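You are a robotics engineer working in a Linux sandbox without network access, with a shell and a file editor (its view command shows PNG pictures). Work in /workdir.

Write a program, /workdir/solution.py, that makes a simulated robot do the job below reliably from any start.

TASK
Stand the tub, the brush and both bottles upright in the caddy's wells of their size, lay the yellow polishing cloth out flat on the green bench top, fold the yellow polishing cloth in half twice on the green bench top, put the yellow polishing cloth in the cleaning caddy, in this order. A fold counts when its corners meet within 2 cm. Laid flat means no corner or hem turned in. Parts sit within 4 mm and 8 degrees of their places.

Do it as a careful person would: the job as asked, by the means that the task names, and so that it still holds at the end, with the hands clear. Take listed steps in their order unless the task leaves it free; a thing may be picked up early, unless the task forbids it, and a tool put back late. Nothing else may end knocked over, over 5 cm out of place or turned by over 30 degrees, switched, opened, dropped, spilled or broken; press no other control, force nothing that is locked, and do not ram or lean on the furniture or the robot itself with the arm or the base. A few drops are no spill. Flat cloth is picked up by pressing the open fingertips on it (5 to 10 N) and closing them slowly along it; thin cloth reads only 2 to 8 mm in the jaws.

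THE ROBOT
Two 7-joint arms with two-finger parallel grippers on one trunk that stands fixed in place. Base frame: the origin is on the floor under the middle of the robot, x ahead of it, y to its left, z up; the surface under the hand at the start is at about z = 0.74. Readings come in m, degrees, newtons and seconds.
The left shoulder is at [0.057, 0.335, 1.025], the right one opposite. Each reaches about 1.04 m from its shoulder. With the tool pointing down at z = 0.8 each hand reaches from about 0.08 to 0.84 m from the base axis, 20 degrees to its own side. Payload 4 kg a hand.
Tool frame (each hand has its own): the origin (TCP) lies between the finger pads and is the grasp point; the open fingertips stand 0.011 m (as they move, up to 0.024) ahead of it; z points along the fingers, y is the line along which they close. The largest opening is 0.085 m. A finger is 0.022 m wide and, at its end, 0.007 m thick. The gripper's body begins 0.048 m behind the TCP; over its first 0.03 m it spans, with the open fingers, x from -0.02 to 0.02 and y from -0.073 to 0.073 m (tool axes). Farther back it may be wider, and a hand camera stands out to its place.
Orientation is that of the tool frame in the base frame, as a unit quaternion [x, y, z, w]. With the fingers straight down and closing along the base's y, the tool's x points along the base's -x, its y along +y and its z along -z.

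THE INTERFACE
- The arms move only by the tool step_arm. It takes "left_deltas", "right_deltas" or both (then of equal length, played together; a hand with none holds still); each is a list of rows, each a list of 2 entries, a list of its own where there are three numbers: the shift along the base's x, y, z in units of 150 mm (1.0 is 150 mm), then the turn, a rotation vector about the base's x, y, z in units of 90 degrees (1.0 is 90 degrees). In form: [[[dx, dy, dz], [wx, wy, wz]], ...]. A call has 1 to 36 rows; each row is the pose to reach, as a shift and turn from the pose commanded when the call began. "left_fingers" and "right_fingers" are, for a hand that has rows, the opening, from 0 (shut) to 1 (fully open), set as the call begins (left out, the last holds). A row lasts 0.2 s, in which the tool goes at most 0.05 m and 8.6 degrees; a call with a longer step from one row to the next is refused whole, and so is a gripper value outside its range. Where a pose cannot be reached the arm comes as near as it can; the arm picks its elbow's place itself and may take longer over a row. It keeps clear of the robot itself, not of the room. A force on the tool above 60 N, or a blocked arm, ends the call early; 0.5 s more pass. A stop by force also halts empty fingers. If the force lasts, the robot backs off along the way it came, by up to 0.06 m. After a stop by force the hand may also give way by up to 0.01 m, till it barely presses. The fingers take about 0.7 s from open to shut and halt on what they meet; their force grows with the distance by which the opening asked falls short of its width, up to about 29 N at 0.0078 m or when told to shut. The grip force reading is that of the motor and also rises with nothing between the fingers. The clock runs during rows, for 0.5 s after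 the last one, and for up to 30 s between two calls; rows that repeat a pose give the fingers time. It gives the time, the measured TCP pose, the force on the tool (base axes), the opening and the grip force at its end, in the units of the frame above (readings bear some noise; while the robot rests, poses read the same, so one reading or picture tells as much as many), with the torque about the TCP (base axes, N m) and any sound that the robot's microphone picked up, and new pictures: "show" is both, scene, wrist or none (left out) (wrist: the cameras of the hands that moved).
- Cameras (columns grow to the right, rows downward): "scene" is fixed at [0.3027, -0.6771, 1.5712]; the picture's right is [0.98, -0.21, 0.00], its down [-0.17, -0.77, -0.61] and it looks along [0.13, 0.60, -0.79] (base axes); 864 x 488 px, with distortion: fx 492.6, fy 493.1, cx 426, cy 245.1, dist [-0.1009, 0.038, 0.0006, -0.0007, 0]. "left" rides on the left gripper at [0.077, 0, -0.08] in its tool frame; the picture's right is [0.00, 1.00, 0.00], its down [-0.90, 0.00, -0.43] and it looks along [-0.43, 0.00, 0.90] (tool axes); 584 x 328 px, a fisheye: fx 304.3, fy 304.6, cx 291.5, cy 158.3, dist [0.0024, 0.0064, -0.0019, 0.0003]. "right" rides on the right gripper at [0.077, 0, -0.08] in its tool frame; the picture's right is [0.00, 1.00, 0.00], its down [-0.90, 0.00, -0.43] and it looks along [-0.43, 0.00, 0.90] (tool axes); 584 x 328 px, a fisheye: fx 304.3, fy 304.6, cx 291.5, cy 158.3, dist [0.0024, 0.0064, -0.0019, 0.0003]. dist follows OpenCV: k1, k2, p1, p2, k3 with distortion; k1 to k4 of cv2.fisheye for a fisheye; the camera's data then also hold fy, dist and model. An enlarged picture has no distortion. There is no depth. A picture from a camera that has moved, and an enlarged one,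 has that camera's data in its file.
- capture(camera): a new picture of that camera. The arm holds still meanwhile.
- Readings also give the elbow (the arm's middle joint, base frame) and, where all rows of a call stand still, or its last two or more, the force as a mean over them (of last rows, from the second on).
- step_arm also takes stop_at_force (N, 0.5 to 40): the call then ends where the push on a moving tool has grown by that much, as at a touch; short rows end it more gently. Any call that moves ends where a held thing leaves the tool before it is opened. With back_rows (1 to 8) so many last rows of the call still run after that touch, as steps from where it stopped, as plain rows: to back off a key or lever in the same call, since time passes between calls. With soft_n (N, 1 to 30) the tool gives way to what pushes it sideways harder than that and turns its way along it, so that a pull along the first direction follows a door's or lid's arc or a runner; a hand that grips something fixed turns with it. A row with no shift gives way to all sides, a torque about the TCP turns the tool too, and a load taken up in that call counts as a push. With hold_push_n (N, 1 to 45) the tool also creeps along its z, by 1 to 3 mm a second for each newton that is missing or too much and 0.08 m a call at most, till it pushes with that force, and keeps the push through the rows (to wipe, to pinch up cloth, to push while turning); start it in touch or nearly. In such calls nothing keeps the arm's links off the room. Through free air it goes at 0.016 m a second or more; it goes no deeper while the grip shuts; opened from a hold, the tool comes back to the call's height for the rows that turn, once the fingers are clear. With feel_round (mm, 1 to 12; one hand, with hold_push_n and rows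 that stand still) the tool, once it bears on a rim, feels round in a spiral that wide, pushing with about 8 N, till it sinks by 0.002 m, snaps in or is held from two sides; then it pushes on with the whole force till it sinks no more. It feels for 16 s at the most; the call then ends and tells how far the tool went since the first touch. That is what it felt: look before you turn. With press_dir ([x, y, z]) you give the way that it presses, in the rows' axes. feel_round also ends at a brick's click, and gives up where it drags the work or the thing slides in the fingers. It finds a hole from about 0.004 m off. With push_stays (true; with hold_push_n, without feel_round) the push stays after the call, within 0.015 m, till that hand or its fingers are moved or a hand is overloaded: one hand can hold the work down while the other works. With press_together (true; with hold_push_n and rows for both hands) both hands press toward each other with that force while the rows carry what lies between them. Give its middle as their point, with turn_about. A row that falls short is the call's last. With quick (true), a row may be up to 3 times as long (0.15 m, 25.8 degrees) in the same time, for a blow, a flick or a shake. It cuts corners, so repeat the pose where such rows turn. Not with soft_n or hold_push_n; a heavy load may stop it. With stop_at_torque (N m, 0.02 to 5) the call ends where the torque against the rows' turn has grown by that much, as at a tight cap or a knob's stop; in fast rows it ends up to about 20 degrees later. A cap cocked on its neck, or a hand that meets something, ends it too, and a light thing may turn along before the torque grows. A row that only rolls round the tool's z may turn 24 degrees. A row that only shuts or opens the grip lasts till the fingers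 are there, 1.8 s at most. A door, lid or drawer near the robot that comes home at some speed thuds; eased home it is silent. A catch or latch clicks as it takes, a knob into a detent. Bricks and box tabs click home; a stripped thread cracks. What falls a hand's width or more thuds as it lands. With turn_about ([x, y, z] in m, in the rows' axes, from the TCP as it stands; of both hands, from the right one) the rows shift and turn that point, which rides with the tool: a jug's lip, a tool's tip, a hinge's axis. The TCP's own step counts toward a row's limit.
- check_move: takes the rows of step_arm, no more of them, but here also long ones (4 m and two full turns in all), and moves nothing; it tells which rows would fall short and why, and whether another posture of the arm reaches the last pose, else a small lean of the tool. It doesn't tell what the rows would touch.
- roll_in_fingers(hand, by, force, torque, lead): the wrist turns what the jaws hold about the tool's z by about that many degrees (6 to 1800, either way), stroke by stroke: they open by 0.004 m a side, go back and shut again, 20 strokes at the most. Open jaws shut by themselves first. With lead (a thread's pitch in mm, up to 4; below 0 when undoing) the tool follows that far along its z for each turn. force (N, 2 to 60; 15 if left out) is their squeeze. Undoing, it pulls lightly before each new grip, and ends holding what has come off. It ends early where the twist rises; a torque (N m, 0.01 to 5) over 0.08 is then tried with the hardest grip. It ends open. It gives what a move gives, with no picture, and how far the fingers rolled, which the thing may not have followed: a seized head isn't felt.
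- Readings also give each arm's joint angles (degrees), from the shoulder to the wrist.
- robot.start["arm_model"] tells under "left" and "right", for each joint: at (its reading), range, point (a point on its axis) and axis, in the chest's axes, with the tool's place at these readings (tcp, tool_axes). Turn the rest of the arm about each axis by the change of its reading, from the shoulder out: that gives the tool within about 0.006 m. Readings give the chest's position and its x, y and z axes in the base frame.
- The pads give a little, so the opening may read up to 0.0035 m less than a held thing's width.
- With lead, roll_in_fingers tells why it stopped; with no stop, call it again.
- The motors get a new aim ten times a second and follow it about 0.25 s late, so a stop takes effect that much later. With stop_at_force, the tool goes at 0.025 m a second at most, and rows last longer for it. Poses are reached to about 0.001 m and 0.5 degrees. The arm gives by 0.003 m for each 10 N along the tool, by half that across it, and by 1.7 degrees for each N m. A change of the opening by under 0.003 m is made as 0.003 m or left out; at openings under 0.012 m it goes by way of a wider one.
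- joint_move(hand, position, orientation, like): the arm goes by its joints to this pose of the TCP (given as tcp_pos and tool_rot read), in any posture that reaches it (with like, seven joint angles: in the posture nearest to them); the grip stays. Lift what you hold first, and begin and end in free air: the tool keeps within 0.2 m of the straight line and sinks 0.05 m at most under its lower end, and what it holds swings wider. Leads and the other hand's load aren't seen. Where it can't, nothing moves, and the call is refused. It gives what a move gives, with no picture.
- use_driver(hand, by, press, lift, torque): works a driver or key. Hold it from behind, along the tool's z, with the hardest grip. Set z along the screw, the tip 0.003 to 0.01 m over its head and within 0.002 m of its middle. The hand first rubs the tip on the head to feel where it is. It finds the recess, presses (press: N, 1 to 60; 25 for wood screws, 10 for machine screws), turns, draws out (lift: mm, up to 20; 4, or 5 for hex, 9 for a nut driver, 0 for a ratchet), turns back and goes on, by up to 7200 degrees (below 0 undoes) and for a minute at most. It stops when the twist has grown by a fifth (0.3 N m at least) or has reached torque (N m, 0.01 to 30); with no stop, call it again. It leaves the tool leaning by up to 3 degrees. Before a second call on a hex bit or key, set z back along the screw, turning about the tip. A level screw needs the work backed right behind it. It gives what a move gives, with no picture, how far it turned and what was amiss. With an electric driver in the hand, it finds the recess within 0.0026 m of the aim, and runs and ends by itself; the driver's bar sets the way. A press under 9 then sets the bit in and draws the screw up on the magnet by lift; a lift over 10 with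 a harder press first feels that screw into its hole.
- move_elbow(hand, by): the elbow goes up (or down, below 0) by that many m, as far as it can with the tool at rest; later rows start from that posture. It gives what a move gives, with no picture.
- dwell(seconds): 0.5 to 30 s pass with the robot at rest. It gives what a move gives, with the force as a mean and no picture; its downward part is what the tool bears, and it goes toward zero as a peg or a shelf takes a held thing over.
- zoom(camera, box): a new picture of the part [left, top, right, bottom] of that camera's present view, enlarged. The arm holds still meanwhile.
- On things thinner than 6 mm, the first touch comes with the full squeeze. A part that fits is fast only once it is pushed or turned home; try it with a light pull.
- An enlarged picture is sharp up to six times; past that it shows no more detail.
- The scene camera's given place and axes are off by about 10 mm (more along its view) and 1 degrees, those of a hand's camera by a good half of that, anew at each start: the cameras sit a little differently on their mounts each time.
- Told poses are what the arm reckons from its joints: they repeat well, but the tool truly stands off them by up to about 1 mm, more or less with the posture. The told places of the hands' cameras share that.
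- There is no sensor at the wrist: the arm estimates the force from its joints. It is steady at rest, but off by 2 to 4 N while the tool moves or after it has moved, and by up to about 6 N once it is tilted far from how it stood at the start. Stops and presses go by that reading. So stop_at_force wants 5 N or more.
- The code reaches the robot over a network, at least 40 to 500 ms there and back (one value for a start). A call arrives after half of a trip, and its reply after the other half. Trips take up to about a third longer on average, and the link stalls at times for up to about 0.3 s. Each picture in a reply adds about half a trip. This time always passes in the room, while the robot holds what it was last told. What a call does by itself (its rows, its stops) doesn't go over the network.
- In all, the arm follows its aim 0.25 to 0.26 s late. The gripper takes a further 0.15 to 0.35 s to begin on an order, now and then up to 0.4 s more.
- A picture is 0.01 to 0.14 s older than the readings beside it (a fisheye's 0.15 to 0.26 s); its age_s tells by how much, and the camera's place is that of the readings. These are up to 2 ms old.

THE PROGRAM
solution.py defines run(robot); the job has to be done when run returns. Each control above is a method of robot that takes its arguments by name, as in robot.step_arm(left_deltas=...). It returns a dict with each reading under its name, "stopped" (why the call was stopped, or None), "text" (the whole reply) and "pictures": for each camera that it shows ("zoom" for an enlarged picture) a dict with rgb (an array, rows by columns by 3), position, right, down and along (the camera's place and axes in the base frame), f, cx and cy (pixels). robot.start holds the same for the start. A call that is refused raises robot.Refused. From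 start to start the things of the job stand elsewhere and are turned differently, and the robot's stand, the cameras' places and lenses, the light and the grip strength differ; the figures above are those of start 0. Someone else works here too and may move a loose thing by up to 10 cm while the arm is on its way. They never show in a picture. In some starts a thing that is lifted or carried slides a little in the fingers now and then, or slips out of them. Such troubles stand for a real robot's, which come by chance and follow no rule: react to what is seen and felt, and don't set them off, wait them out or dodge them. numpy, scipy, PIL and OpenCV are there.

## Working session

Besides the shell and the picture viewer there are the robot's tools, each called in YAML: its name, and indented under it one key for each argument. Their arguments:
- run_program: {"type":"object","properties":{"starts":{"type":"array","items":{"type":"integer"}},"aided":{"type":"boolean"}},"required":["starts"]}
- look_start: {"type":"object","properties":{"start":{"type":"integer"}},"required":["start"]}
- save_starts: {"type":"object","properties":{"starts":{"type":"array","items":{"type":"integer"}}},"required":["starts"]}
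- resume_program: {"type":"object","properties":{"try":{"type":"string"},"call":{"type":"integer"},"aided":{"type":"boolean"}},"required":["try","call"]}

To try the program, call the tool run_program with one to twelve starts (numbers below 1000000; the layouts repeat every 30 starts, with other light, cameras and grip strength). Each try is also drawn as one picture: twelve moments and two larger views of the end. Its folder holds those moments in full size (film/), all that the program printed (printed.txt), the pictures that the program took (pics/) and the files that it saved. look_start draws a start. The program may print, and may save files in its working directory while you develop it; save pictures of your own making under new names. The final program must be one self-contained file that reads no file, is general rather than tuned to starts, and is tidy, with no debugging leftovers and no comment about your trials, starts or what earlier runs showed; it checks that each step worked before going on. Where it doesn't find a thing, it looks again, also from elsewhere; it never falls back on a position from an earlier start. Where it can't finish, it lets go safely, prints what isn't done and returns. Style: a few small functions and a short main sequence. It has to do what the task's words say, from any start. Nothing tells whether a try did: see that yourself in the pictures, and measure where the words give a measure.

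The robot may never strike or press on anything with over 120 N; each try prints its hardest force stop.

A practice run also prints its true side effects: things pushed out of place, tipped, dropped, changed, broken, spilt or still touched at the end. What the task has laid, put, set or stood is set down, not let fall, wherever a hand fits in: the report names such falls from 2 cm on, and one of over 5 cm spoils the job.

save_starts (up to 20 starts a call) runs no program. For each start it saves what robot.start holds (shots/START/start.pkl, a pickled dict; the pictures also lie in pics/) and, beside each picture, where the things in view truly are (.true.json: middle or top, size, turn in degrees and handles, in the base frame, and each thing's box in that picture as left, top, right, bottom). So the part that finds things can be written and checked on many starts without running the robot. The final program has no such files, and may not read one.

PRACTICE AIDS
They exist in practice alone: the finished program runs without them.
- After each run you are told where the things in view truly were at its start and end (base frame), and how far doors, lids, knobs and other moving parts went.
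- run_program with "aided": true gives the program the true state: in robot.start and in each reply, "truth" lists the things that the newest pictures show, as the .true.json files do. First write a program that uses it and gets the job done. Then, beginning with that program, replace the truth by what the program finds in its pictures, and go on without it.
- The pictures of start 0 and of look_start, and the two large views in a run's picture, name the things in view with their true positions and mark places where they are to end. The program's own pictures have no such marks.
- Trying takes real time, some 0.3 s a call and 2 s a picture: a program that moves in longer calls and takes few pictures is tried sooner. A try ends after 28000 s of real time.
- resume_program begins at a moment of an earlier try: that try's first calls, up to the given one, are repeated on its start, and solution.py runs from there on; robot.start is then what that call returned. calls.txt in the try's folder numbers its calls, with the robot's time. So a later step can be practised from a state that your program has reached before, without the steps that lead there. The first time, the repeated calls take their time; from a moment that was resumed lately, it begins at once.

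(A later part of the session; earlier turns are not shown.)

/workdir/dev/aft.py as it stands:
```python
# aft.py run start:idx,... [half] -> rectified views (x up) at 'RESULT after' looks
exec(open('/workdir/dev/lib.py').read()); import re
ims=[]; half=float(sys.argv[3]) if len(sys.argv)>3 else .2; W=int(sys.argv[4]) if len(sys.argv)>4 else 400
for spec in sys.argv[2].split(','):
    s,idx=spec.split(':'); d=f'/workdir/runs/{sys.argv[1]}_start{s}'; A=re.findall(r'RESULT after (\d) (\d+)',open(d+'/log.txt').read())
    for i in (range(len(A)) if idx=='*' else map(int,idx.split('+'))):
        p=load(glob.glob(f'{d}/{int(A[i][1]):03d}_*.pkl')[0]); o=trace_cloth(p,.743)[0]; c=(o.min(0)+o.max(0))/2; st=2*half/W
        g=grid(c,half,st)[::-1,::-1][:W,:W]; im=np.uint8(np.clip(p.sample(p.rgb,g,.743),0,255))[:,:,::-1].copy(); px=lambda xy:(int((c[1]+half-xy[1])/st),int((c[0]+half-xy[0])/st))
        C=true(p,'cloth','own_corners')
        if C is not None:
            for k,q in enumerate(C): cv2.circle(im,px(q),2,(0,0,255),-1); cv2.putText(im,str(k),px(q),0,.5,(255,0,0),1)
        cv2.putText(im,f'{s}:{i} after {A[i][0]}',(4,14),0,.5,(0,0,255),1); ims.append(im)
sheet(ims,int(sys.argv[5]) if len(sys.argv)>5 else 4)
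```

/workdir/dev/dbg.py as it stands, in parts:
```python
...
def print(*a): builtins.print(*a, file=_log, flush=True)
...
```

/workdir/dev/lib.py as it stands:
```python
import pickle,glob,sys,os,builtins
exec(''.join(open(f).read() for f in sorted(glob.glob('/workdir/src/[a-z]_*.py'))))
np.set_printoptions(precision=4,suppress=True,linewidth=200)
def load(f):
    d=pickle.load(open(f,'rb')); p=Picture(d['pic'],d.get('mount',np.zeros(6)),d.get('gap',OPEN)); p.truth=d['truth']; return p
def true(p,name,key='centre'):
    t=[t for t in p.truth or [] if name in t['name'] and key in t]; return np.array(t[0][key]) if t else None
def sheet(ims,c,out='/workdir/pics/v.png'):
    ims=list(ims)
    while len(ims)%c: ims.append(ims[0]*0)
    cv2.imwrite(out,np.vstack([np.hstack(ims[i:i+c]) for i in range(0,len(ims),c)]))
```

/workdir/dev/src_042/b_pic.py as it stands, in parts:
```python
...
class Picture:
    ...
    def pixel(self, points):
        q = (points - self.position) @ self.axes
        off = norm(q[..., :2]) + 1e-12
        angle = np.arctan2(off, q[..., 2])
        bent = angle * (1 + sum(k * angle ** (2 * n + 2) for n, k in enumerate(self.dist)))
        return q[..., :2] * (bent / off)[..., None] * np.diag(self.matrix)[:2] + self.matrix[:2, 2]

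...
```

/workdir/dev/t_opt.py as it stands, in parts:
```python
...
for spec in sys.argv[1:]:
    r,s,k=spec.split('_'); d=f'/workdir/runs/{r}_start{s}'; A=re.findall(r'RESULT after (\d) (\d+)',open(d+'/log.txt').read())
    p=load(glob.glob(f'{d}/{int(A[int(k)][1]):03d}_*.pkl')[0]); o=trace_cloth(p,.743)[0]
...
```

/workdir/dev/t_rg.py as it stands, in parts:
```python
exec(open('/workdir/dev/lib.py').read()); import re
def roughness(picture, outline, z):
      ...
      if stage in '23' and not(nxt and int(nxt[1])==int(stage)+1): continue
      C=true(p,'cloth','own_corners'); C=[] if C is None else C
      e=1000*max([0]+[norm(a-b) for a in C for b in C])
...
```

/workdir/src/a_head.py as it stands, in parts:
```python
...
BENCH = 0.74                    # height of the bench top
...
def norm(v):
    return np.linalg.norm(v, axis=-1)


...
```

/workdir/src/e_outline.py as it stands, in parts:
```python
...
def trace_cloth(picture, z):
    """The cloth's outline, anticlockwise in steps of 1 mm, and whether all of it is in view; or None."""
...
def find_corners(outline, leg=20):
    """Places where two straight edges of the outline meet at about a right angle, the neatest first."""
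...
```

View /workdir/pics/v.png

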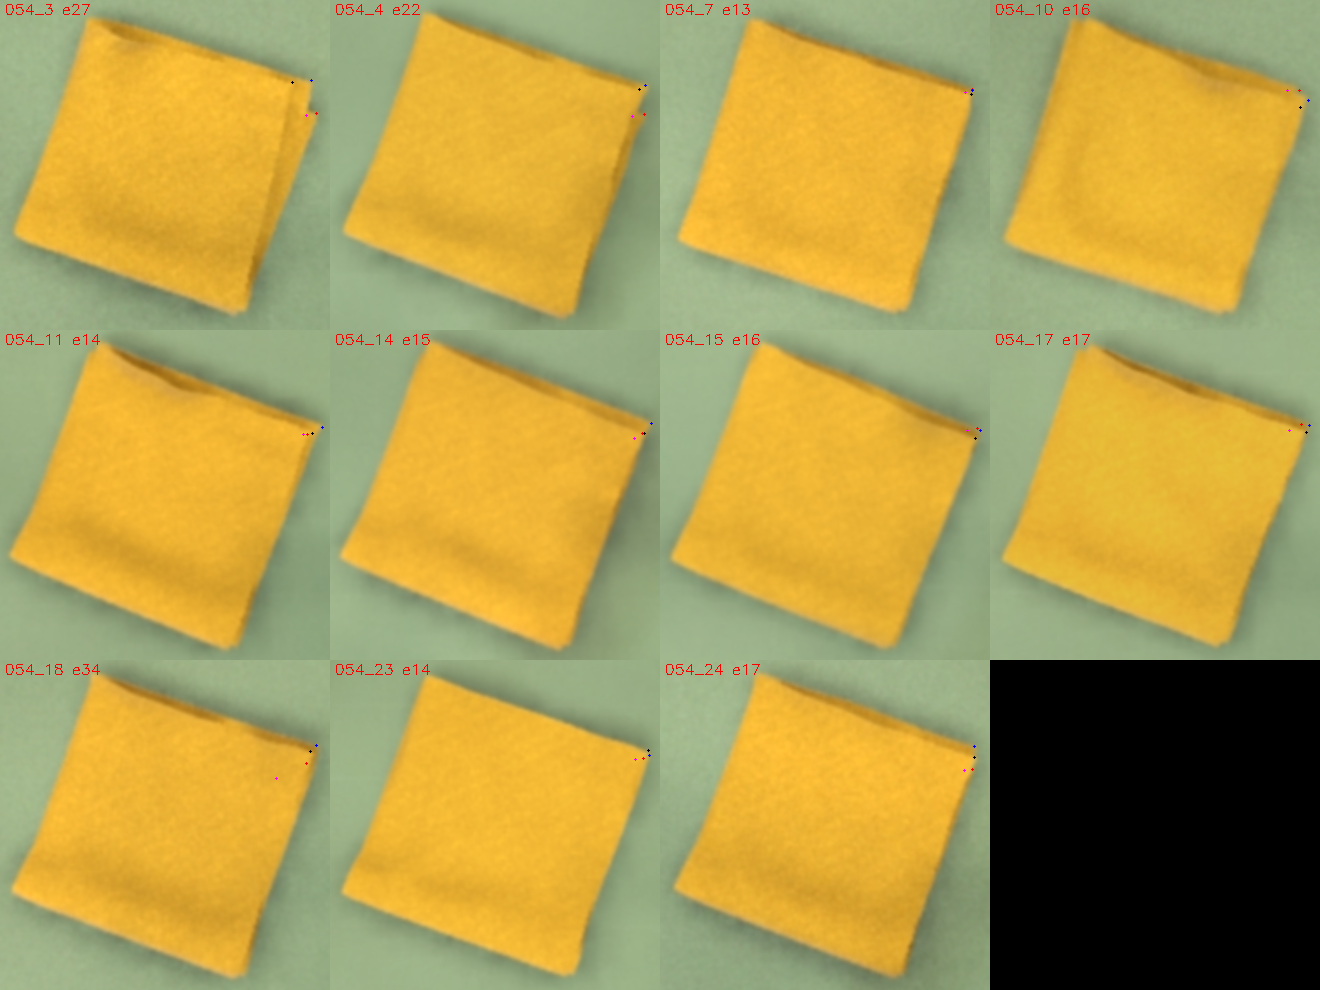

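```bash
cd /workdir && for s in 3 4 7 10 11 14 15 17 18 23 24; do echo -n "$s: "; grep "RESULT   aim" runs/054_start$s/log.txt | head -2 | sed 's/RESULT   aim//' | tr '\n' ' '; echo; done; python3 dev/t_f6.py 051 053 | cut -c1-170; cat > dev/t_aim.py <<'EOF'
exec(open('/workdir/dev/lib.py').read()); import re
ims=[]
for spec in sys.argv[1:]:
    r,s=spec.split(':'); d=f'/workdir/runs/{r}_start{s}'; fs=sorted(glob.glob(d+'/*_sight_corner.pkl'))[:2]
    for f in fs:
        p=load(f); im=p.raw['rgb'][:,:,::-1].copy(); C=true(p,'cloth','own_corners'); o=trace_cloth(p,BENCH+.003)[0]
        for c in find_corners(o): cv2.circle(im,tuple(np.int32(p.pixel(np.r_[c.place,BENCH+.003]))),5,(0,255,0),1)
        if C is not None:
            for k,q in enumerate(C): u=tuple(np.int32(p.pixel(q))); cv2.circle(im,u,2,(0,0,255),-1); cv2.putText(im,str(k),u,0,.5,(255,0,0),1)
        cv2.putText(im,spec,(4,14),0,.5,(0,0,255),1); ims.append(im)
sheet(ims,2)
EOF
python3 dev/t_aim.py 054:3 054:4 054:18 054:14
```

```text
3:  [[1, 4]]  [[8, 8]] 
4:  [[3, 6]]  [[12, 5]] 
7:  [[-1, 5]]  [[-4, -4]] 
10:  [[1, 6]]  [[-1, -1]] 
11:  [[4, 4]]  [[3, -3]] 
14:  [[2, 3]]  [[0, -3]] 
15:  [[-1, 3]]  [[-5, -1]] 
17:  [[-1, 5]]  [[0, 2]] 
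18:  [[1, 9]]  [[10, 7]] 
23:  [[0, 1]]  [[-2, 0]] 
24:  [[4, 6]]  [[2, -2]] 
051_3   g10.8,10.3 pinch-c1  10  20 |mid c1-H  -5 -18  12 c2-H  -8  -9  -4 |H-bot -37  12 |pre c1-H  38 -21 |c1-H  38 -22 c2-H  32 -13 bot moved   0  -1 |t-b  -2  -5
051_4   g 7.7, 2.8 pinch-c1  12  19 |mid c1-H   0  -8  17 c2-H   0 -18   2 |H-bot -35  15 |pre c1-H  34  -6 |c1-H  44 -15 c2-H  45 -18 bot moved   2  -1 |t-b   7  -1
051_5   g 4.8, 4.0 pinch-c1  16  17 |mid c1-H  -1 -17   6 c2-H  -1 -14   1 |H-bot -40  14 |pre c1-H  37 -17 |c1-H  45 -17 c2-H  47 -14 bot moved   2   0 |t-b   4  -1
051_6   g 6.1, 4.8 pinch-c1  16  19 |mid c1-H  -1 -20   4 c2-H  -2 -17  -1 |H-bot -41  16 |pre c1-H  33 -19 |c1-H  44 -20 c2-H  39 -17 bot moved   4   0 |t-b  -3  -3
051_10  g 9.2,12.4 pinch-c1  15  20 |mid c1-H  -6 -19  14 c2-H -22 -11   4 |H-bot -35  12 |pre c1-H  34 -18 |c1-H  52 -19 c2-H  35 -22 bot moved  17  -2 |t-b  -8  -6
051_11  g 6.7,10.8 pinch-c1  11  13 |mid c1-H  -5 -11  14 c2-H  -7 -10  -5 |H-bot -35  12 |pre c1-H  36  -9 |c1-H  37 -10 c2-H  29 -10 bot moved   0   0 |t-b  -2   2
051_14  g 9.2, 4.4 pinch-c1  18  18 |mid c1-H  -2 -17   3 c2-H  -1 -13  -2 |H-bot -41  13 |pre c1-H  36 -18 |c1-H  44 -19 c2-H  36 -17 bot moved   6  -1 |t-b  -6  -4
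051_15  g 5.6, 2.2 pinch-c1  19  17 |mid c1-H  -1 -16   6 c2-H  -3  -6 -11 |H-bot -42  13 |pre c1-H  32 -13 |c1-H  44 -12 c2-H  35  -5 bot moved   0  -1 |t-b  -2   5
051_17  g 5.3, 9.2 pinch-c1  11  23 |mid c1-H  -4 -13  12 c2-H  -5 -18  -3 |H-bot -39  13 |pre c1-H  30 -17 |c1-H  33 -19 c2-H  31 -19 bot moved   0   0 |t-b  -7  -6
051_23  g 4.9, 4.6 pinch-c1  10  18 |mid c1-H  -2 -14   6 c2-H  -2 -16  -0 |H-bot -41  14 |pre c1-H  32 -14 |c1-H  40 -14 c2-H  38 -15 bot moved   1  -1 |t-b  -4   1
051_24  g 8.4,10.8 pinch-c1  17  18 |mid c1-H  -4 -18  10 c2-H -70  55 -31 |H-bot -31  16 |pre c1-H  32 -17 |c1-H  41 -18 c2-H  36 -14 bot moved   3   0 |t-b   5   1
053_3   g 3.2, 1.9 pinch-c1   9  18 |mid c1-H   0 -10  19 c2-H -69  79 -38 |H-bot -40  11 |pre c1-H  38  -7 |c1-H  39  -8 c2-H  28 -16 bot moved   0  -1 |t-b  -7   0
053_4   g 5.9, 3.2 pinch-c1  15  17 |mid c1-H  -1 -17   2 c2-H  -2  -9  -7 |H-bot -35  15 |pre c1-H  22 -17 |c1-H  41 -19 c2-H  45 -13 bot moved   5  -1 |t-b   4   0
053_5   g 2.4, 1.5 pinch-c1   7  19 |mid c1-H   0 -18  17 c2-H -61  19 -35 |H-bot -44  11 |pre c1-H -31  -8 |c1-H  36 -24 c2-H  -9  -4 bot moved  58  -4 |t-b -89   0
053_6   g12.2, 4.5 pinch-c1  14  19 |mid c1-H  -1 -22   5 c2-H  -1 -11  -3 |H-bot -36  16 |pre c1-H  35 -21 |c1-H  44 -20 c2-H  36 -15 bot moved   7   1 |t-b  -3  -2
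053_10  g 2.0, 2.0 pinch-c1   4  24 |mid c1-H -10 -24  16 c2-H   0 -13   3 |H-bot -36  18 |pre c1-H  24 -27 |c1-H  31 -32 c2-H  17 -22 bot moved  12  -3 |t-b -24  -6
053_11  g 1.9, 1.9 pinch-c1   8  13 |mid c1-H  -1  -6   1 c2-H-118  77 -53 |H-bot -32  21 |pre c1-H  16  -3 |c1-H  26 -12 c2-H-111  76 bot moved   1  -1 |t-b -75  53
053_14  g 2.4, 3.2 pinch-c1  12  16 |mid c1-H  -1 -19   1 c2-H  -1 -10  -6 |H-bot -39  14 |pre c1-H  30 -15 |c1-H  45 -23 c2-H  18 -14 bot moved   6  -7 |t-b -14   3
053_15  g 2.2, 1.9 pinch-c1   9  18 |mid c1-H   0 -13  17 c2-H -68  58 -24 |H-bot -42  12 |pre c1-H -34  -3 |c1-H  81 -13 c2-H -29  27 bot moved  35  -2 |t-b -51  21
053_17  g 2.0, 4.8 pinch-c1  10  19 |mid c1-H  -2   0  14 c2-H  -2 -16  -4 |H-bot -39  14 |pre c1-H  40 -15 |c1-H  47 -27 c2-H  47 -24 bot moved   5  -4 |t-b   3  -7
053_23  g 2.1, 1.8 pinch-c1   8  18 |mid c1-H   0 -14   0 c2-H-117  77 -53 |H-bot -39  14 |pre c1-H -19 -10 |c1-H  62 -38 c2-H-102  58 bot moved  11   4 |t-b -70  20
053_24  g 4.0, 2.4 pinch-c1  16  16 |mid c1-H   0 -16  -0 c2-H -87  58 -40 |H-bot -42  10 |pre c1-H  29 -17 |c1-H  46 -17 c2-H  41 -20 bot moved   6  -1 |t-b  -5  -7
```

View /workdir/pics/v.png

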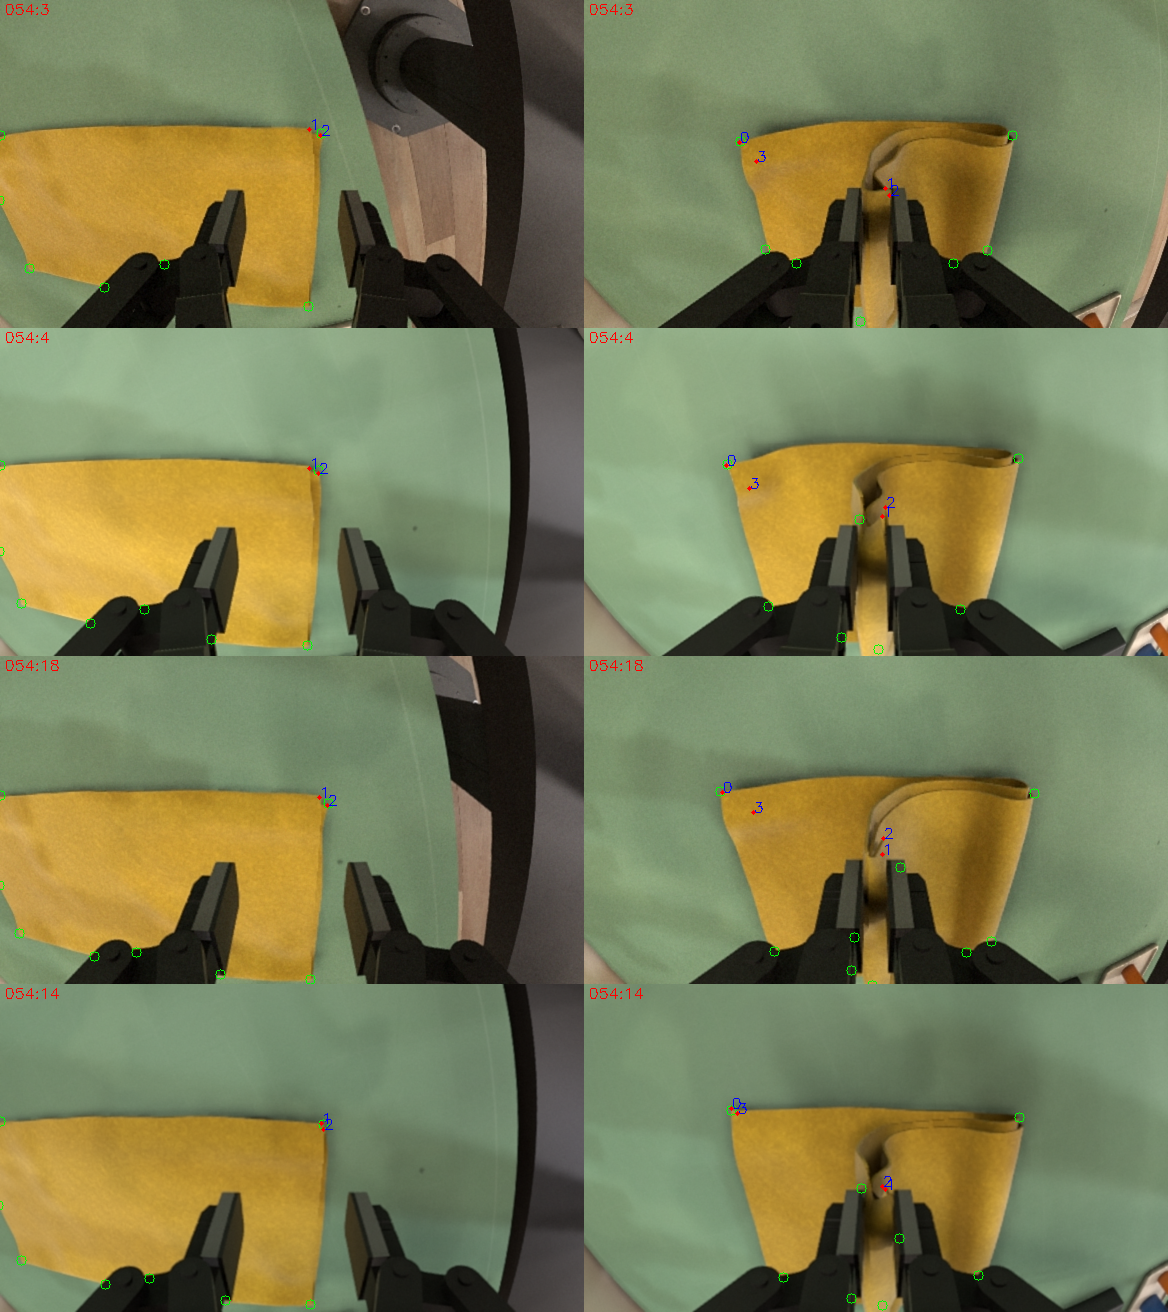

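```bash
cd /workdir && cat > dev/t_c3.py <<'EOF'
import re,glob,sys,numpy as np
rows=[]
for r in sys.argv[1:]:
  for d in sorted(glob.glob(f'/workdir/runs/{r}_start*'),key=lambda d:int(d.split('start')[1])):
    T=open(d+'/log.txt').read()
    pics=lambda s:[np.array(eval(x)) for x in re.findall(r"pic \d+ \w+ \[.*?\] (\[\[.*?\]\])",s)]
    S={}
    for k in (1,2,3,4,5):
        ms=list(re.finditer('RESULT after %d'%k,T[:T.find('RESULT after 3')+20] if k<3 else T))
        if ms and pics(T[:ms[0].start()]): S[k]=pics(T[:(ms[-1] if k<3 else ms[0]).start()])[-1]*1000-[0,0,740.5]
    if 3 not in S or 2 not in S: continue
    C=S[3]; a=C[0]+C[3]-C[1]-C[2]; a[2]=0; a/=np.linalg.norm(a); B=np.array([a,[-a[1],a[0],0]]).T
    F=S[2]; e=lambda X:'%3.0f'%max(np.linalg.norm(p-q) for p in X for q in X); n=np.linalg.norm
    g=re.findall(r"pinched \[(.*?)\]",T)
    rows.append((n((C[3]-C[0])[:2]),f"{d.split('/')[-1].replace('start',''):7s} p1 z3{S[1][3,2]:3.0f} e03{n(S[1][0]-S[1][3]):4.0f} e23{n(S[1][2]-S[1][3]):4.0f}| flat z{np.int32(F[:,2])!s:14} e03{n(F[0]-F[3]):4.0f} e23{n(F[2]-F[3]):4.0f} e12{n(F[1]-F[2]):4.0f}| f1 c3-c0{np.int32((C[3]-C[0])@B)!s:10} c2-c1{np.int32((C[2]-C[1])@B)!s:10} z{np.int32(C[:,2])!s:14}| {e(S[4]) if 4 in S else ''} {e(S[5]) if 5 in S else ''}"))
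for r in sorted(rows): print(r[1])
EOF
python3 dev/t_c3.py 048 049 050 051 053 054
```

```text
053_11  p1 z3  0 e03 312 e23 284| flat z[0 2 1 0]      e03 307 e23 311 e12 305| f1 c3-c0[-1  2]    c2-c1[-6 -2]    z[5 3 0 4]     | 175 168
048_17  p1 z3  0 e03 305 e23 273| flat z[10  0  0  0]  e03 303 e23 312 e12 302| f1 c3-c0[-3  0]    c2-c1[-8 -3]    z[8 3 2 5]     |  17  12
050_11  p1 z3  0 e03 313 e23 284| flat z[ 0  0 12  0]  e03 311 e23 311 e12 305| f1 c3-c0[-2  3]    c2-c1[-4  4]    z[5 0 0 3]     | 145 110
050_15  p1 z3 16 e03 307 e23 124| flat z[8 0 0 8]      e03 308 e23 310 e12 306| f1 c3-c0[-2  3]    c2-c1[-4  1]    z[11  1  1  3] |  
050_5   p1 z3  0 e03 311 e23 267| flat z[3 0 1 0]      e03 305 e23 310 e12 304| f1 c3-c0[-3  3]    c2-c1[-5  3]    z[5 0 0 3]     |  14  13
051_11  p1 z3  0 e03 315 e23 275| flat z[ 1  1 15  0]  e03 306 e23 309 e12 300| f1 c3-c0[-3  3]    c2-c1[-6 -2]    z[4 2 0 2]     |  15  17
053_17  p1 z3  0 e03 302 e23 276| flat z[ 0  0 12  0]  e03 310 e23 312 e12 303| f1 c3-c0[-1  4]    c2-c1[-4  2]    z[0 1 1 0]     |  13 
054_11  p1 z3  0 e03 313 e23 287| flat z[1 0 2 0]      e03 305 e23 311 e12 308| f1 c3-c0[-1  4]    c2-c1[-5  2]    z[4 0 0 4]     |  14 
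051_23  p1 z3  0 e03 309 e23 270| flat z[0 0 8 1]      e03 307 e23 313 e12 308| f1 c3-c0[-2  4]    c2-c1[-5  0]    z[0 2 0 0]     |  12  11
051_24  p1 z3  0 e03 313 e23 280| flat z[ 3  0 10  0]  e03 308 e23 308 e12 308| f1 c3-c0[-2  4]    c2-c1[-3  3]    z[9 1 2 7]     |  16  15
053_24  p1 z3  0 e03 314 e23 292| flat z[ 1  0 13  0]  e03 308 e23 310 e12 304| f1 c3-c0[-2  4]    c2-c1[-3  3]    z[4 2 3 3]     |  17   9
053_5   p1 z3  0 e03 314 e23 284| flat z[0 0 1 0]      e03 307 e23 312 e12 308| f1 c3-c0[-2  4]    c2-c1[-6  2]    z[3 0 0 3]     | 113  64
048_14  p1 z3  0 e03 314 e23 273| flat z[0 0 5 0]      e03 311 e23 313 e12 307| f1 c3-c0[-3  4]    c2-c1[-3  3]    z[2 2 3 2]     |  25  21
049_6   p1 z3  0 e03 308 e23 287| flat z[ 0  0 17  0]  e03 310 e23 311 e12 305| f1 c3-c0[-3  4]    c2-c1[-2  1]    z[1 0 0 1]     | 106  23
048_23  p1 z3  0 e03 308 e23 279| flat z[ 0  0 12  0]  e03 308 e23 312 e12 303| f1 c3-c0[-3  4]    c2-c1[-5  1]    z[1 1 0 1]     |  15  17
048_3   p1 z3  0 e03 313 e23 278| flat z[0 0 0 0]      e03 310 e23 312 e12 309| f1 c3-c0[-3  4]    c2-c1[-4  2]    z[2 0 0 2]     |  11  40
050_3   p1 z3  0 e03 314 e23 283| flat z[1 0 0 0]      e03 306 e23 311 e12 307| f1 c3-c0[-3  4]    c2-c1[-5  2]    z[4 0 0 3]     |  14  18
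051_5   p1 z3  0 e03 311 e23 259| flat z[ 0  0 11  0]  e03 310 e23 310 e12 303| f1 c3-c0[-3  4]    c2-c1[-3  3]    z[2 0 0 2]     |  14   9
051_6   p1 z3  0 e03 312 e23 295| flat z[0 0 0 0]      e03 310 e23 307 e12 308| f1 c3-c0[-3  4]    c2-c1[-2  3]    z[3 0 0 3]     |  13  14
053_15  p1 z3  0 e03 312 e23 270| flat z[2 0 0 0]      e03 310 e23 310 e12 305| f1 c3-c0[-3  4]    c2-c1[-3  1]    z[4 0 0 3]     | 117  11
053_23  p1 z3  0 e03 309 e23 267| flat z[ 0  0 11  0]  e03 308 e23 312 e12 305| f1 c3-c0[-3  4]    c2-c1[-4  0]    z[1 1 0 1]     | 190 
053_6   p1 z3  0 e03 307 e23 259| flat z[0 0 8 0]      e03 310 e23 311 e12 304| f1 c3-c0[-4  4]    c2-c1[-4  8]    z[5 0 4 4]     |  13  14
054_15  p1 z3  0 e03 310 e23 273| flat z[ 0  0 14  0]  e03 312 e23 312 e12 301| f1 c3-c0[-3  4]    c2-c1[-3  0]    z[1 2 0 1]     |  16  11
054_23  p1 z3  0 e03 311 e23 277| flat z[1 0 1 5]      e03 306 e23 311 e12 307| f1 c3-c0[-3  4]    c2-c1[-2  2]    z[0 0 0 0]     |  14  10
049_22  p1 z3  0 e03 311 e23 277| flat z[2 0 0 0]      e03 301 e23 310 e12 311| f1 c3-c0[-6  2]    c2-c1[-3  1]    z[4 0 0 2]     |  10  13
048_9   p1 z3  0 e03 309 e23 270| flat z[0 0 7 0]      e03 308 e23 311 e12 306| f1 c3-c0[-4  4]    c2-c1[-4  4]    z[2 0 1 2]     |  16  13
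049_15  p1 z3  0 e03 311 e23 285| flat z[0 0 0 0]      e03 310 e23 313 e12 309| f1 c3-c0[-4  4]    c2-c1[-6  5]    z[1 0 2 2]     |  24  32
049_19  p1 z3  0 e03 314 e23 280| flat z[ 0  0 12  0]  e03 310 e23 312 e12 304| f1 c3-c0[-4  4]    c2-c1[-6  2]    z[3 0 0 3]     |  15  12
049_2   p1 z3  0 e03 311 e23 279| flat z[0 0 0 0]      e03 309 e23 307 e12 308| f1 c3-c0[-4  4]    c2-c1[-2  4]    z[3 0 0 3]     |  14  13
049_21  p1 z3  0 e03 309 e23 271| flat z[0 0 0 0]      e03 311 e23 310 e12 309| f1 c3-c0[-4  4]    c2-c1[-4  6]    z[1 0 0 1]     |  14  16
050_23  p1 z3  0 e03 307 e23 248| flat z[1 0 0 0]      e03 289 e23 311 e12 307| f1 c3-c0[-4  4]    c2-c1[-3  1]    z[4 0 0 4]     |  16  27
050_6   p1 z3  0 e03 304 e23 278| flat z[2 0 7 0]      e03 301 e23 306 e12 302| f1 c3-c0[-4  4]    c2-c1[-6  0]    z[7 2 0 6]     |  11  13
051_15  p1 z3  0 e03 309 e23 284| flat z[0 0 7 0]      e03 312 e23 311 e12 306| f1 c3-c0[-4  4]    c2-c1[-3  5]    z[2 0 0 2]     |  17  14
054_10  p1 z3  0 e03 310 e23 287| flat z[0 0 0 0]      e03 307 e23 311 e12 306| f1 c3-c0[-4  4]    c2-c1[ 0 11]    z[ 0  9 17  1] |  16  10
054_14  p1 z3  0 e03 315 e23 260| flat z[ 0  0 10  0]  e03 309 e23 305 e12 307| f1 c3-c0[-4  4]    c2-c1[-1  3]    z[2 2 2 2]     |  15  28
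054_7   p1 z3  0 e03 310 e23 283| flat z[0 0 7 0]      e03 309 e23 314 e12 306| f1 c3-c0[-4  4]    c2-c1[-5  2]    z[2 0 0 1]     |  13  11
048_11  p1 z3  0 e03 310 e23 279| flat z[ 0  0 11  0]  e03 309 e23 312 e12 304| f1 c3-c0[-1  6]    c2-c1[-2  2]    z[2 0 0 3]     |  16   9
048_13  p1 z3  0 e03 308 e23 269| flat z[ 0  0 10  0]  e03 310 e23 312 e12 305| f1 c3-c0[-3  6]    c2-c1[-4  0]    z[1 2 0 1]     |  13  14
048_24  p1 z3  0 e03 312 e23 281| flat z[ 2  0 14  0]  e03 307 e23 309 e12 308| f1 c3-c0[-3  6]    c2-c1[-3  0]    z[12  0  0 11] |  19  25
048_4   p1 z3  0 e03 315 e23 263| flat z[1 0 8 0]      e03 307 e23 305 e12 306| f1 c3-c0[-3  6]    c2-c1[-2  3]    z[10  2  3  9] |  19  35
050_8   p1 z3  0 e03 310 e23 247| flat z[6 0 2 0]      e03 309 e23 312 e12 304| f1 c3-c0[-6  2]    c2-c1[-4  4]    z[9 4 6 6]     |  13 
053_4   p1 z3  0 e03 310 e23 295| flat z[4 0 9 0]      e03 305 e23 308 e12 308| f1 c3-c0[-3  6]    c2-c1[-2  4]    z[9 3 4 8]     |  13  23
054_24  p1 z3  0 e03 315 e23 262| flat z[ 2  0 11  0]  e03 307 e23 306 e12 306| f1 c3-c0[-3  6]    c2-c1[-2  2]    z[10  0  0  8] |  17 
049_12  p1 z3  0 e03 311 e23 277| flat z[ 1  0 12  0]  e03 308 e23 312 e12 300| f1 c3-c0[-4  5]    c2-c1[-7  0]    z[6 2 0 5]     |  11  21
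051_4   p1 z3  0 e03 311 e23 285| flat z[0 0 8 0]      e03 308 e23 311 e12 305| f1 c3-c0[-4  5]    c2-c1[-6  2]    z[10  1  3 10] |  14  12
049_1   p1 z3  0 e03 313 e23 278| flat z[0 0 1 0]      e03 309 e23 308 e12 305| f1 c3-c0[-5  5]    c2-c1[-3  3]    z[1 0 0 2]     |  17  17
050_4   p1 z3  0 e03 313 e23 254| flat z[ 5  0 11  0]  e03 303 e23 306 e12 304| f1 c3-c0[-5  5]    c2-c1[-4  1]    z[9 1 2 7]     |  13  16
053_14  p1 z3  0 e03 311 e23 260| flat z[0 0 9 0]      e03 310 e23 306 e12 306| f1 c3-c0[-5  5]    c2-c1[0 3]      z[1 2 2 1]     |  34  17
050_14  p1 z3  0 e03 316 e23 259| flat z[ 0  0 12  0]  e03 311 e23 305 e12 305| f1 c3-c0[-6  3]    c2-c1[-2  3]    z[2 1 2 2]     |  13  34
049_7   p1 z3  0 e03 313 e23 263| flat z[0 0 0 0]      e03 311 e23 312 e12 306| f1 c3-c0[-6  5]    c2-c1[-5  4]    z[1 0 0 1]     |  15  86
053_3   p1 z3  0 e03 312 e23 274| flat z[0 0 0 0]      e03 310 e23 312 e12 307| f1 c3-c0[-6  5]    c2-c1[-4  4]    z[1 0 0 2]     |  20  31
048_8   p1 z3  0 e03 309 e23 276| flat z[0 0 0 0]      e03 312 e23 308 e12 306| f1 c3-c0[-7  3]    c2-c1[-6  2]    z[1 0 0 0]     |  18  14
049_18  p1 z3  2 e03 282 e23 266| flat z[ 0  0 13  0]  e03 306 e23 308 e12 306| f1 c3-c0[-5  6]    c2-c1[-2  2]    z[1 0 0 2]     |  15  38
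051_14  p1 z3  0 e03 315 e23 257| flat z[ 0  0 11  0]  e03 309 e23 306 e12 305| f1 c3-c0[-7  4]    c2-c1[-1  3]    z[3 0 1 2]     |  17  22
051_17  p1 z3  0 e03 307 e23 260| flat z[0 0 0 0]      e03 310 e23 311 e12 304| f1 c3-c0[-7  4]    c2-c1[-5  5]    z[0 0 0 1]     |  16  24
053_10  p1 z3  0 e03 306 e23 274| flat z[6 1 1 0]      e03 296 e23 309 e12 302| f1 c3-c0[-6  6]    c2-c1[-7  5]    z[3 0 4 3]     |  33  36
050_17  p1 z3  0 e03 294 e23 261| flat z[0 0 3 6]      e03 309 e23 311 e12 308| f1 c3-c0[-7  5]    c2-c1[-2  2]    z[0 0 0 2]     |  18  21
051_3   p1 z3  0 e03 312 e23 273| flat z[1 0 0 0]      e03 311 e23 311 e12 309| f1 c3-c0[-7  5]    c2-c1[-5  4]    z[2 0 0 2]     |  16  14
048_16  p1 z3  0 e03 306 e23 254| flat z[3 0 0 0]      e03 296 e23 312 e12 307| f1 c3-c0[-6  7]    c2-c1[-5  2]    z[3 0 0 3]     |  17  16
054_17  p1 z3  0 e03 299 e23 263| flat z[0 0 0 7]      e03 309 e23 309 e12 307| f1 c3-c0[-8  4]    c2-c1[-4  3]    z[0 0 0 0]     |  17  15
051_10  p1 z3  0 e03 295 e23 257| flat z[0 0 0 5]      e03 307 e23 311 e12 309| f1 c3-c0[-6  8]    c2-c1[-2  5]    z[0 0 0 0]     |  19  49
049_20  p1 z3  0 e03 306 e23 273| flat z[1 0 0 0]      e03 309 e23 310 e12 307| f1 c3-c0[-5  9]    c2-c1[-3  4]    z[1 0 0 6]     |  16  17
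050_10  p1 z3  0 e03 304 e23 267| flat z[0 0 8 9]      e03 309 e23 308 e12 306| f1 c3-c0[-8  9]    c2-c1[-3  4]    z[0 0 0 1]     |  15  21
054_3   p1 z3  0 e03 313 e23 283| flat z[2 0 0 0]      e03 299 e23 300 e12 307| f1 c3-c0[-6 13]    c2-c1[-6  4]    z[20  0  0 17] |  27  18
048_10  p1 z3  0 e03 300 e23 244| flat z[ 0  0  0 11]  e03 306 e23 304 e12 307| f1 c3-c0[-8 14]    c2-c1[-1  5]    z[0 0 0 7]     |  16  19
054_4   p1 z3  0 e03 313 e23 268| flat z[ 2  0 10  0]  e03 301 e23 306 e12 303| f1 c3-c0[-10  14]  c2-c1[-5  2]    z[22  2  4 18] |  22  33
050_24  p1 z3  0 e03 313 e23 261| flat z[ 0  0 11  0]  e03 307 e23 307 e12 306| f1 c3-c0[-14  13]  c2-c1[-1  3]    z[21  1  2 16] |  28 
054_18  p1 z3  0 e03 310 e23 264| flat z[ 0  0 11  0]  e03 308 e23 309 e12 303| f1 c3-c0[-16  12]  c2-c1[-4  4]    z[14  0  0 12] |  34  30
```

```bash
cd /workdir && python3 dev/aft.py 054 24:4+5+6,11:5+6+9+10+11+12+13+14,23:6+7+9+10+11+12,6:1+2+5+6+7+8+9+10+11+12+13+14 .22 260 6; grep -B3 "did not reach" runs/054_start24/log.txt | head -8 | cut -c1-420;  grep -B3 "did not reach" runs/054_start11/log.txt | head -4 | cut -c1-420; grep -B3 "did not reach" runs/054_start23/log.txt | head -4 | cut -c1-420; grep "'pinch', 'fetch'" runs/054_start24/log.txt | head -4 | cut -c1-200
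```

```text
RESULT after 1 16 [158 273 151 265] [14  3  3  9] TRUE open 0.43 top 0.78 edges [17, 231, 8, 226] diag [223, 234] z [39, 1, 0, 24]
#126 904s t=314.0 ['pinch', 'shake_out'] s | l [ 0.4355 -0.1906  0.7695] F[0.5,-1.3,1.5] g40.0/0 q[40,66,-36,57,35,67,27] | r [ 0.4197 -0.3445  0.7686] F[1.0,2.0,1.0] g39.6/0 q[-7,35,-6,122,9,23,-114]
#127 909s t=315.5 ['pinch', 'shake_out'] s | l [ 0.4516 -0.1993  0.7672] F[0.8,11.6,2.0] g40.0/0 q[40,67,-36,55,35,66,29] | r [ 0.4359 -0.3421  0.7667] F[-1.5,-10.5,-0.5] g39.6/0 q[-10,37,-8,120,7,23,-112]
Trying again: a hand did not reach the cloth
--
RESULT after 0 19 [158 273 151 264] [14  3  4  9] TRUE open 0.43 top 0.78 edges [17, 230, 8, 226] diag [223, 233] z [39, 2, 0, 24]
#147 972s t=365.9 ['pinch', 'shake_out'] s | l [ 0.4374 -0.1899  0.7698] F[-0.7,-0.7,-0.3] g40.0/0 q[40,66,-36,56,36,67,28] | r [ 0.4222 -0.3448  0.7698] F[0.2,1.1,1.5] g39.6/0 q[-7,35,-6,122,10,23,-109]
#148 976s t=367.2 ['pinch', 'shake_out'] s | l [ 0.4517 -0.1987  0.7645] F[1.0,11.9,-0.4] g40.0/0 q[39,67,-37,54,36,66,30] | r [ 0.437  -0.3408  0.7672] F[-1.7,-10.4,2.4] g39.6/0 q[-10,37,-9,120,8,24,-107]
RESULT after 1 11 [153 167 160 154] [7 5 4 3] TRUE open 0.26 top 0.773 edges [2, 10, 23, 29] diag [27, 11] z [1, 0, 0, 2]
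#94 677s t=239.5 ['pinch', 'shake_out'] s | l [ 0.5249 -0.0487  0.7694] F[0.5,0.3,-0.2] g39.6/0 q[23,61,-35,70,36,60,39] | r [ 0.5146 -0.2076  0.7688] F[-2.7,-0.3,-1.2] g40.0/0 q[19,43,7,101,-7,37,-108]
#95 682s t=241.0 ['pinch', 'shake_out'] s | l [ 0.54   -0.0573  0.7672] F[0.8,10.8,-0.2] g39.6/0 q[23,62,-36,66,35,60,40] | r [ 0.5298 -0.2029  0.7678] F[-1.7,-9.2,-0.5] g40.0/0 q[18,44,5,99,-8,37,-107]
Trying again: a hand did not reach the cloth
RESULT after 1 22 [192 156  83 241] [16  8 12 29] TRUE open 0.25 top 0.78 edges [86, 60, 55, 198] diag [115, 144] z [0, 1, 0, 0]
#135 932s t=339.8 ['pinch', 'shake_out'] s | l [0.6021 0.067  0.7696] F[1.2,0.2,1.5] g39.9/0 q[10,61,-34,69,34,60,57] | r [ 0.5943 -0.0984  0.7694] F[0.3,0.3,1.2] g40.3/0 q[29,53,10,76,-11,52,-85]
#136 937s t=341.2 ['pinch', 'shake_out'] s | l [0.6127 0.0583 0.7671] F[0.3,10.1,2.1] g39.9/0 q[10,62,-34,66,33,60,58] | r [ 0.6026 -0.0882  0.7677] F[-0.1,-8.5,2.3] g40.3/0 q[28,54,10,74,-12,52,-85]
Trying again: a hand did not reach the cloth
#138 946s t=346.8 ['pinch', 'fetch'] s | r [ 0.5538 -0.3425  0.7739] F[-0.7,2.5,1.1] g40.0/0 q[-18,48,-27,96,30,44,66]
#139 948s t=348.1 ['pinch', 'fetch'] s | r [ 0.5537 -0.3423  0.7684] F[0.3,1.9,1.3] g40.0/0 q[-18,49,-27,96,30,43,66]
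#140 952s t=349.7 ['pinch', 'fetch'] s | r [ 0.5538 -0.3421  0.7667] F[0.3,2.5,1.9] g0.0/18 q[-18,49,-27,96,30,43,66]
#141 954s t=350.5 ['pinch', 'fetch'] s | r [ 0.5531 -0.3428  0.7784] F[0.3,0.2,0.6] g0.0/18 q[-18,48,-28,96,30,44,66]
```

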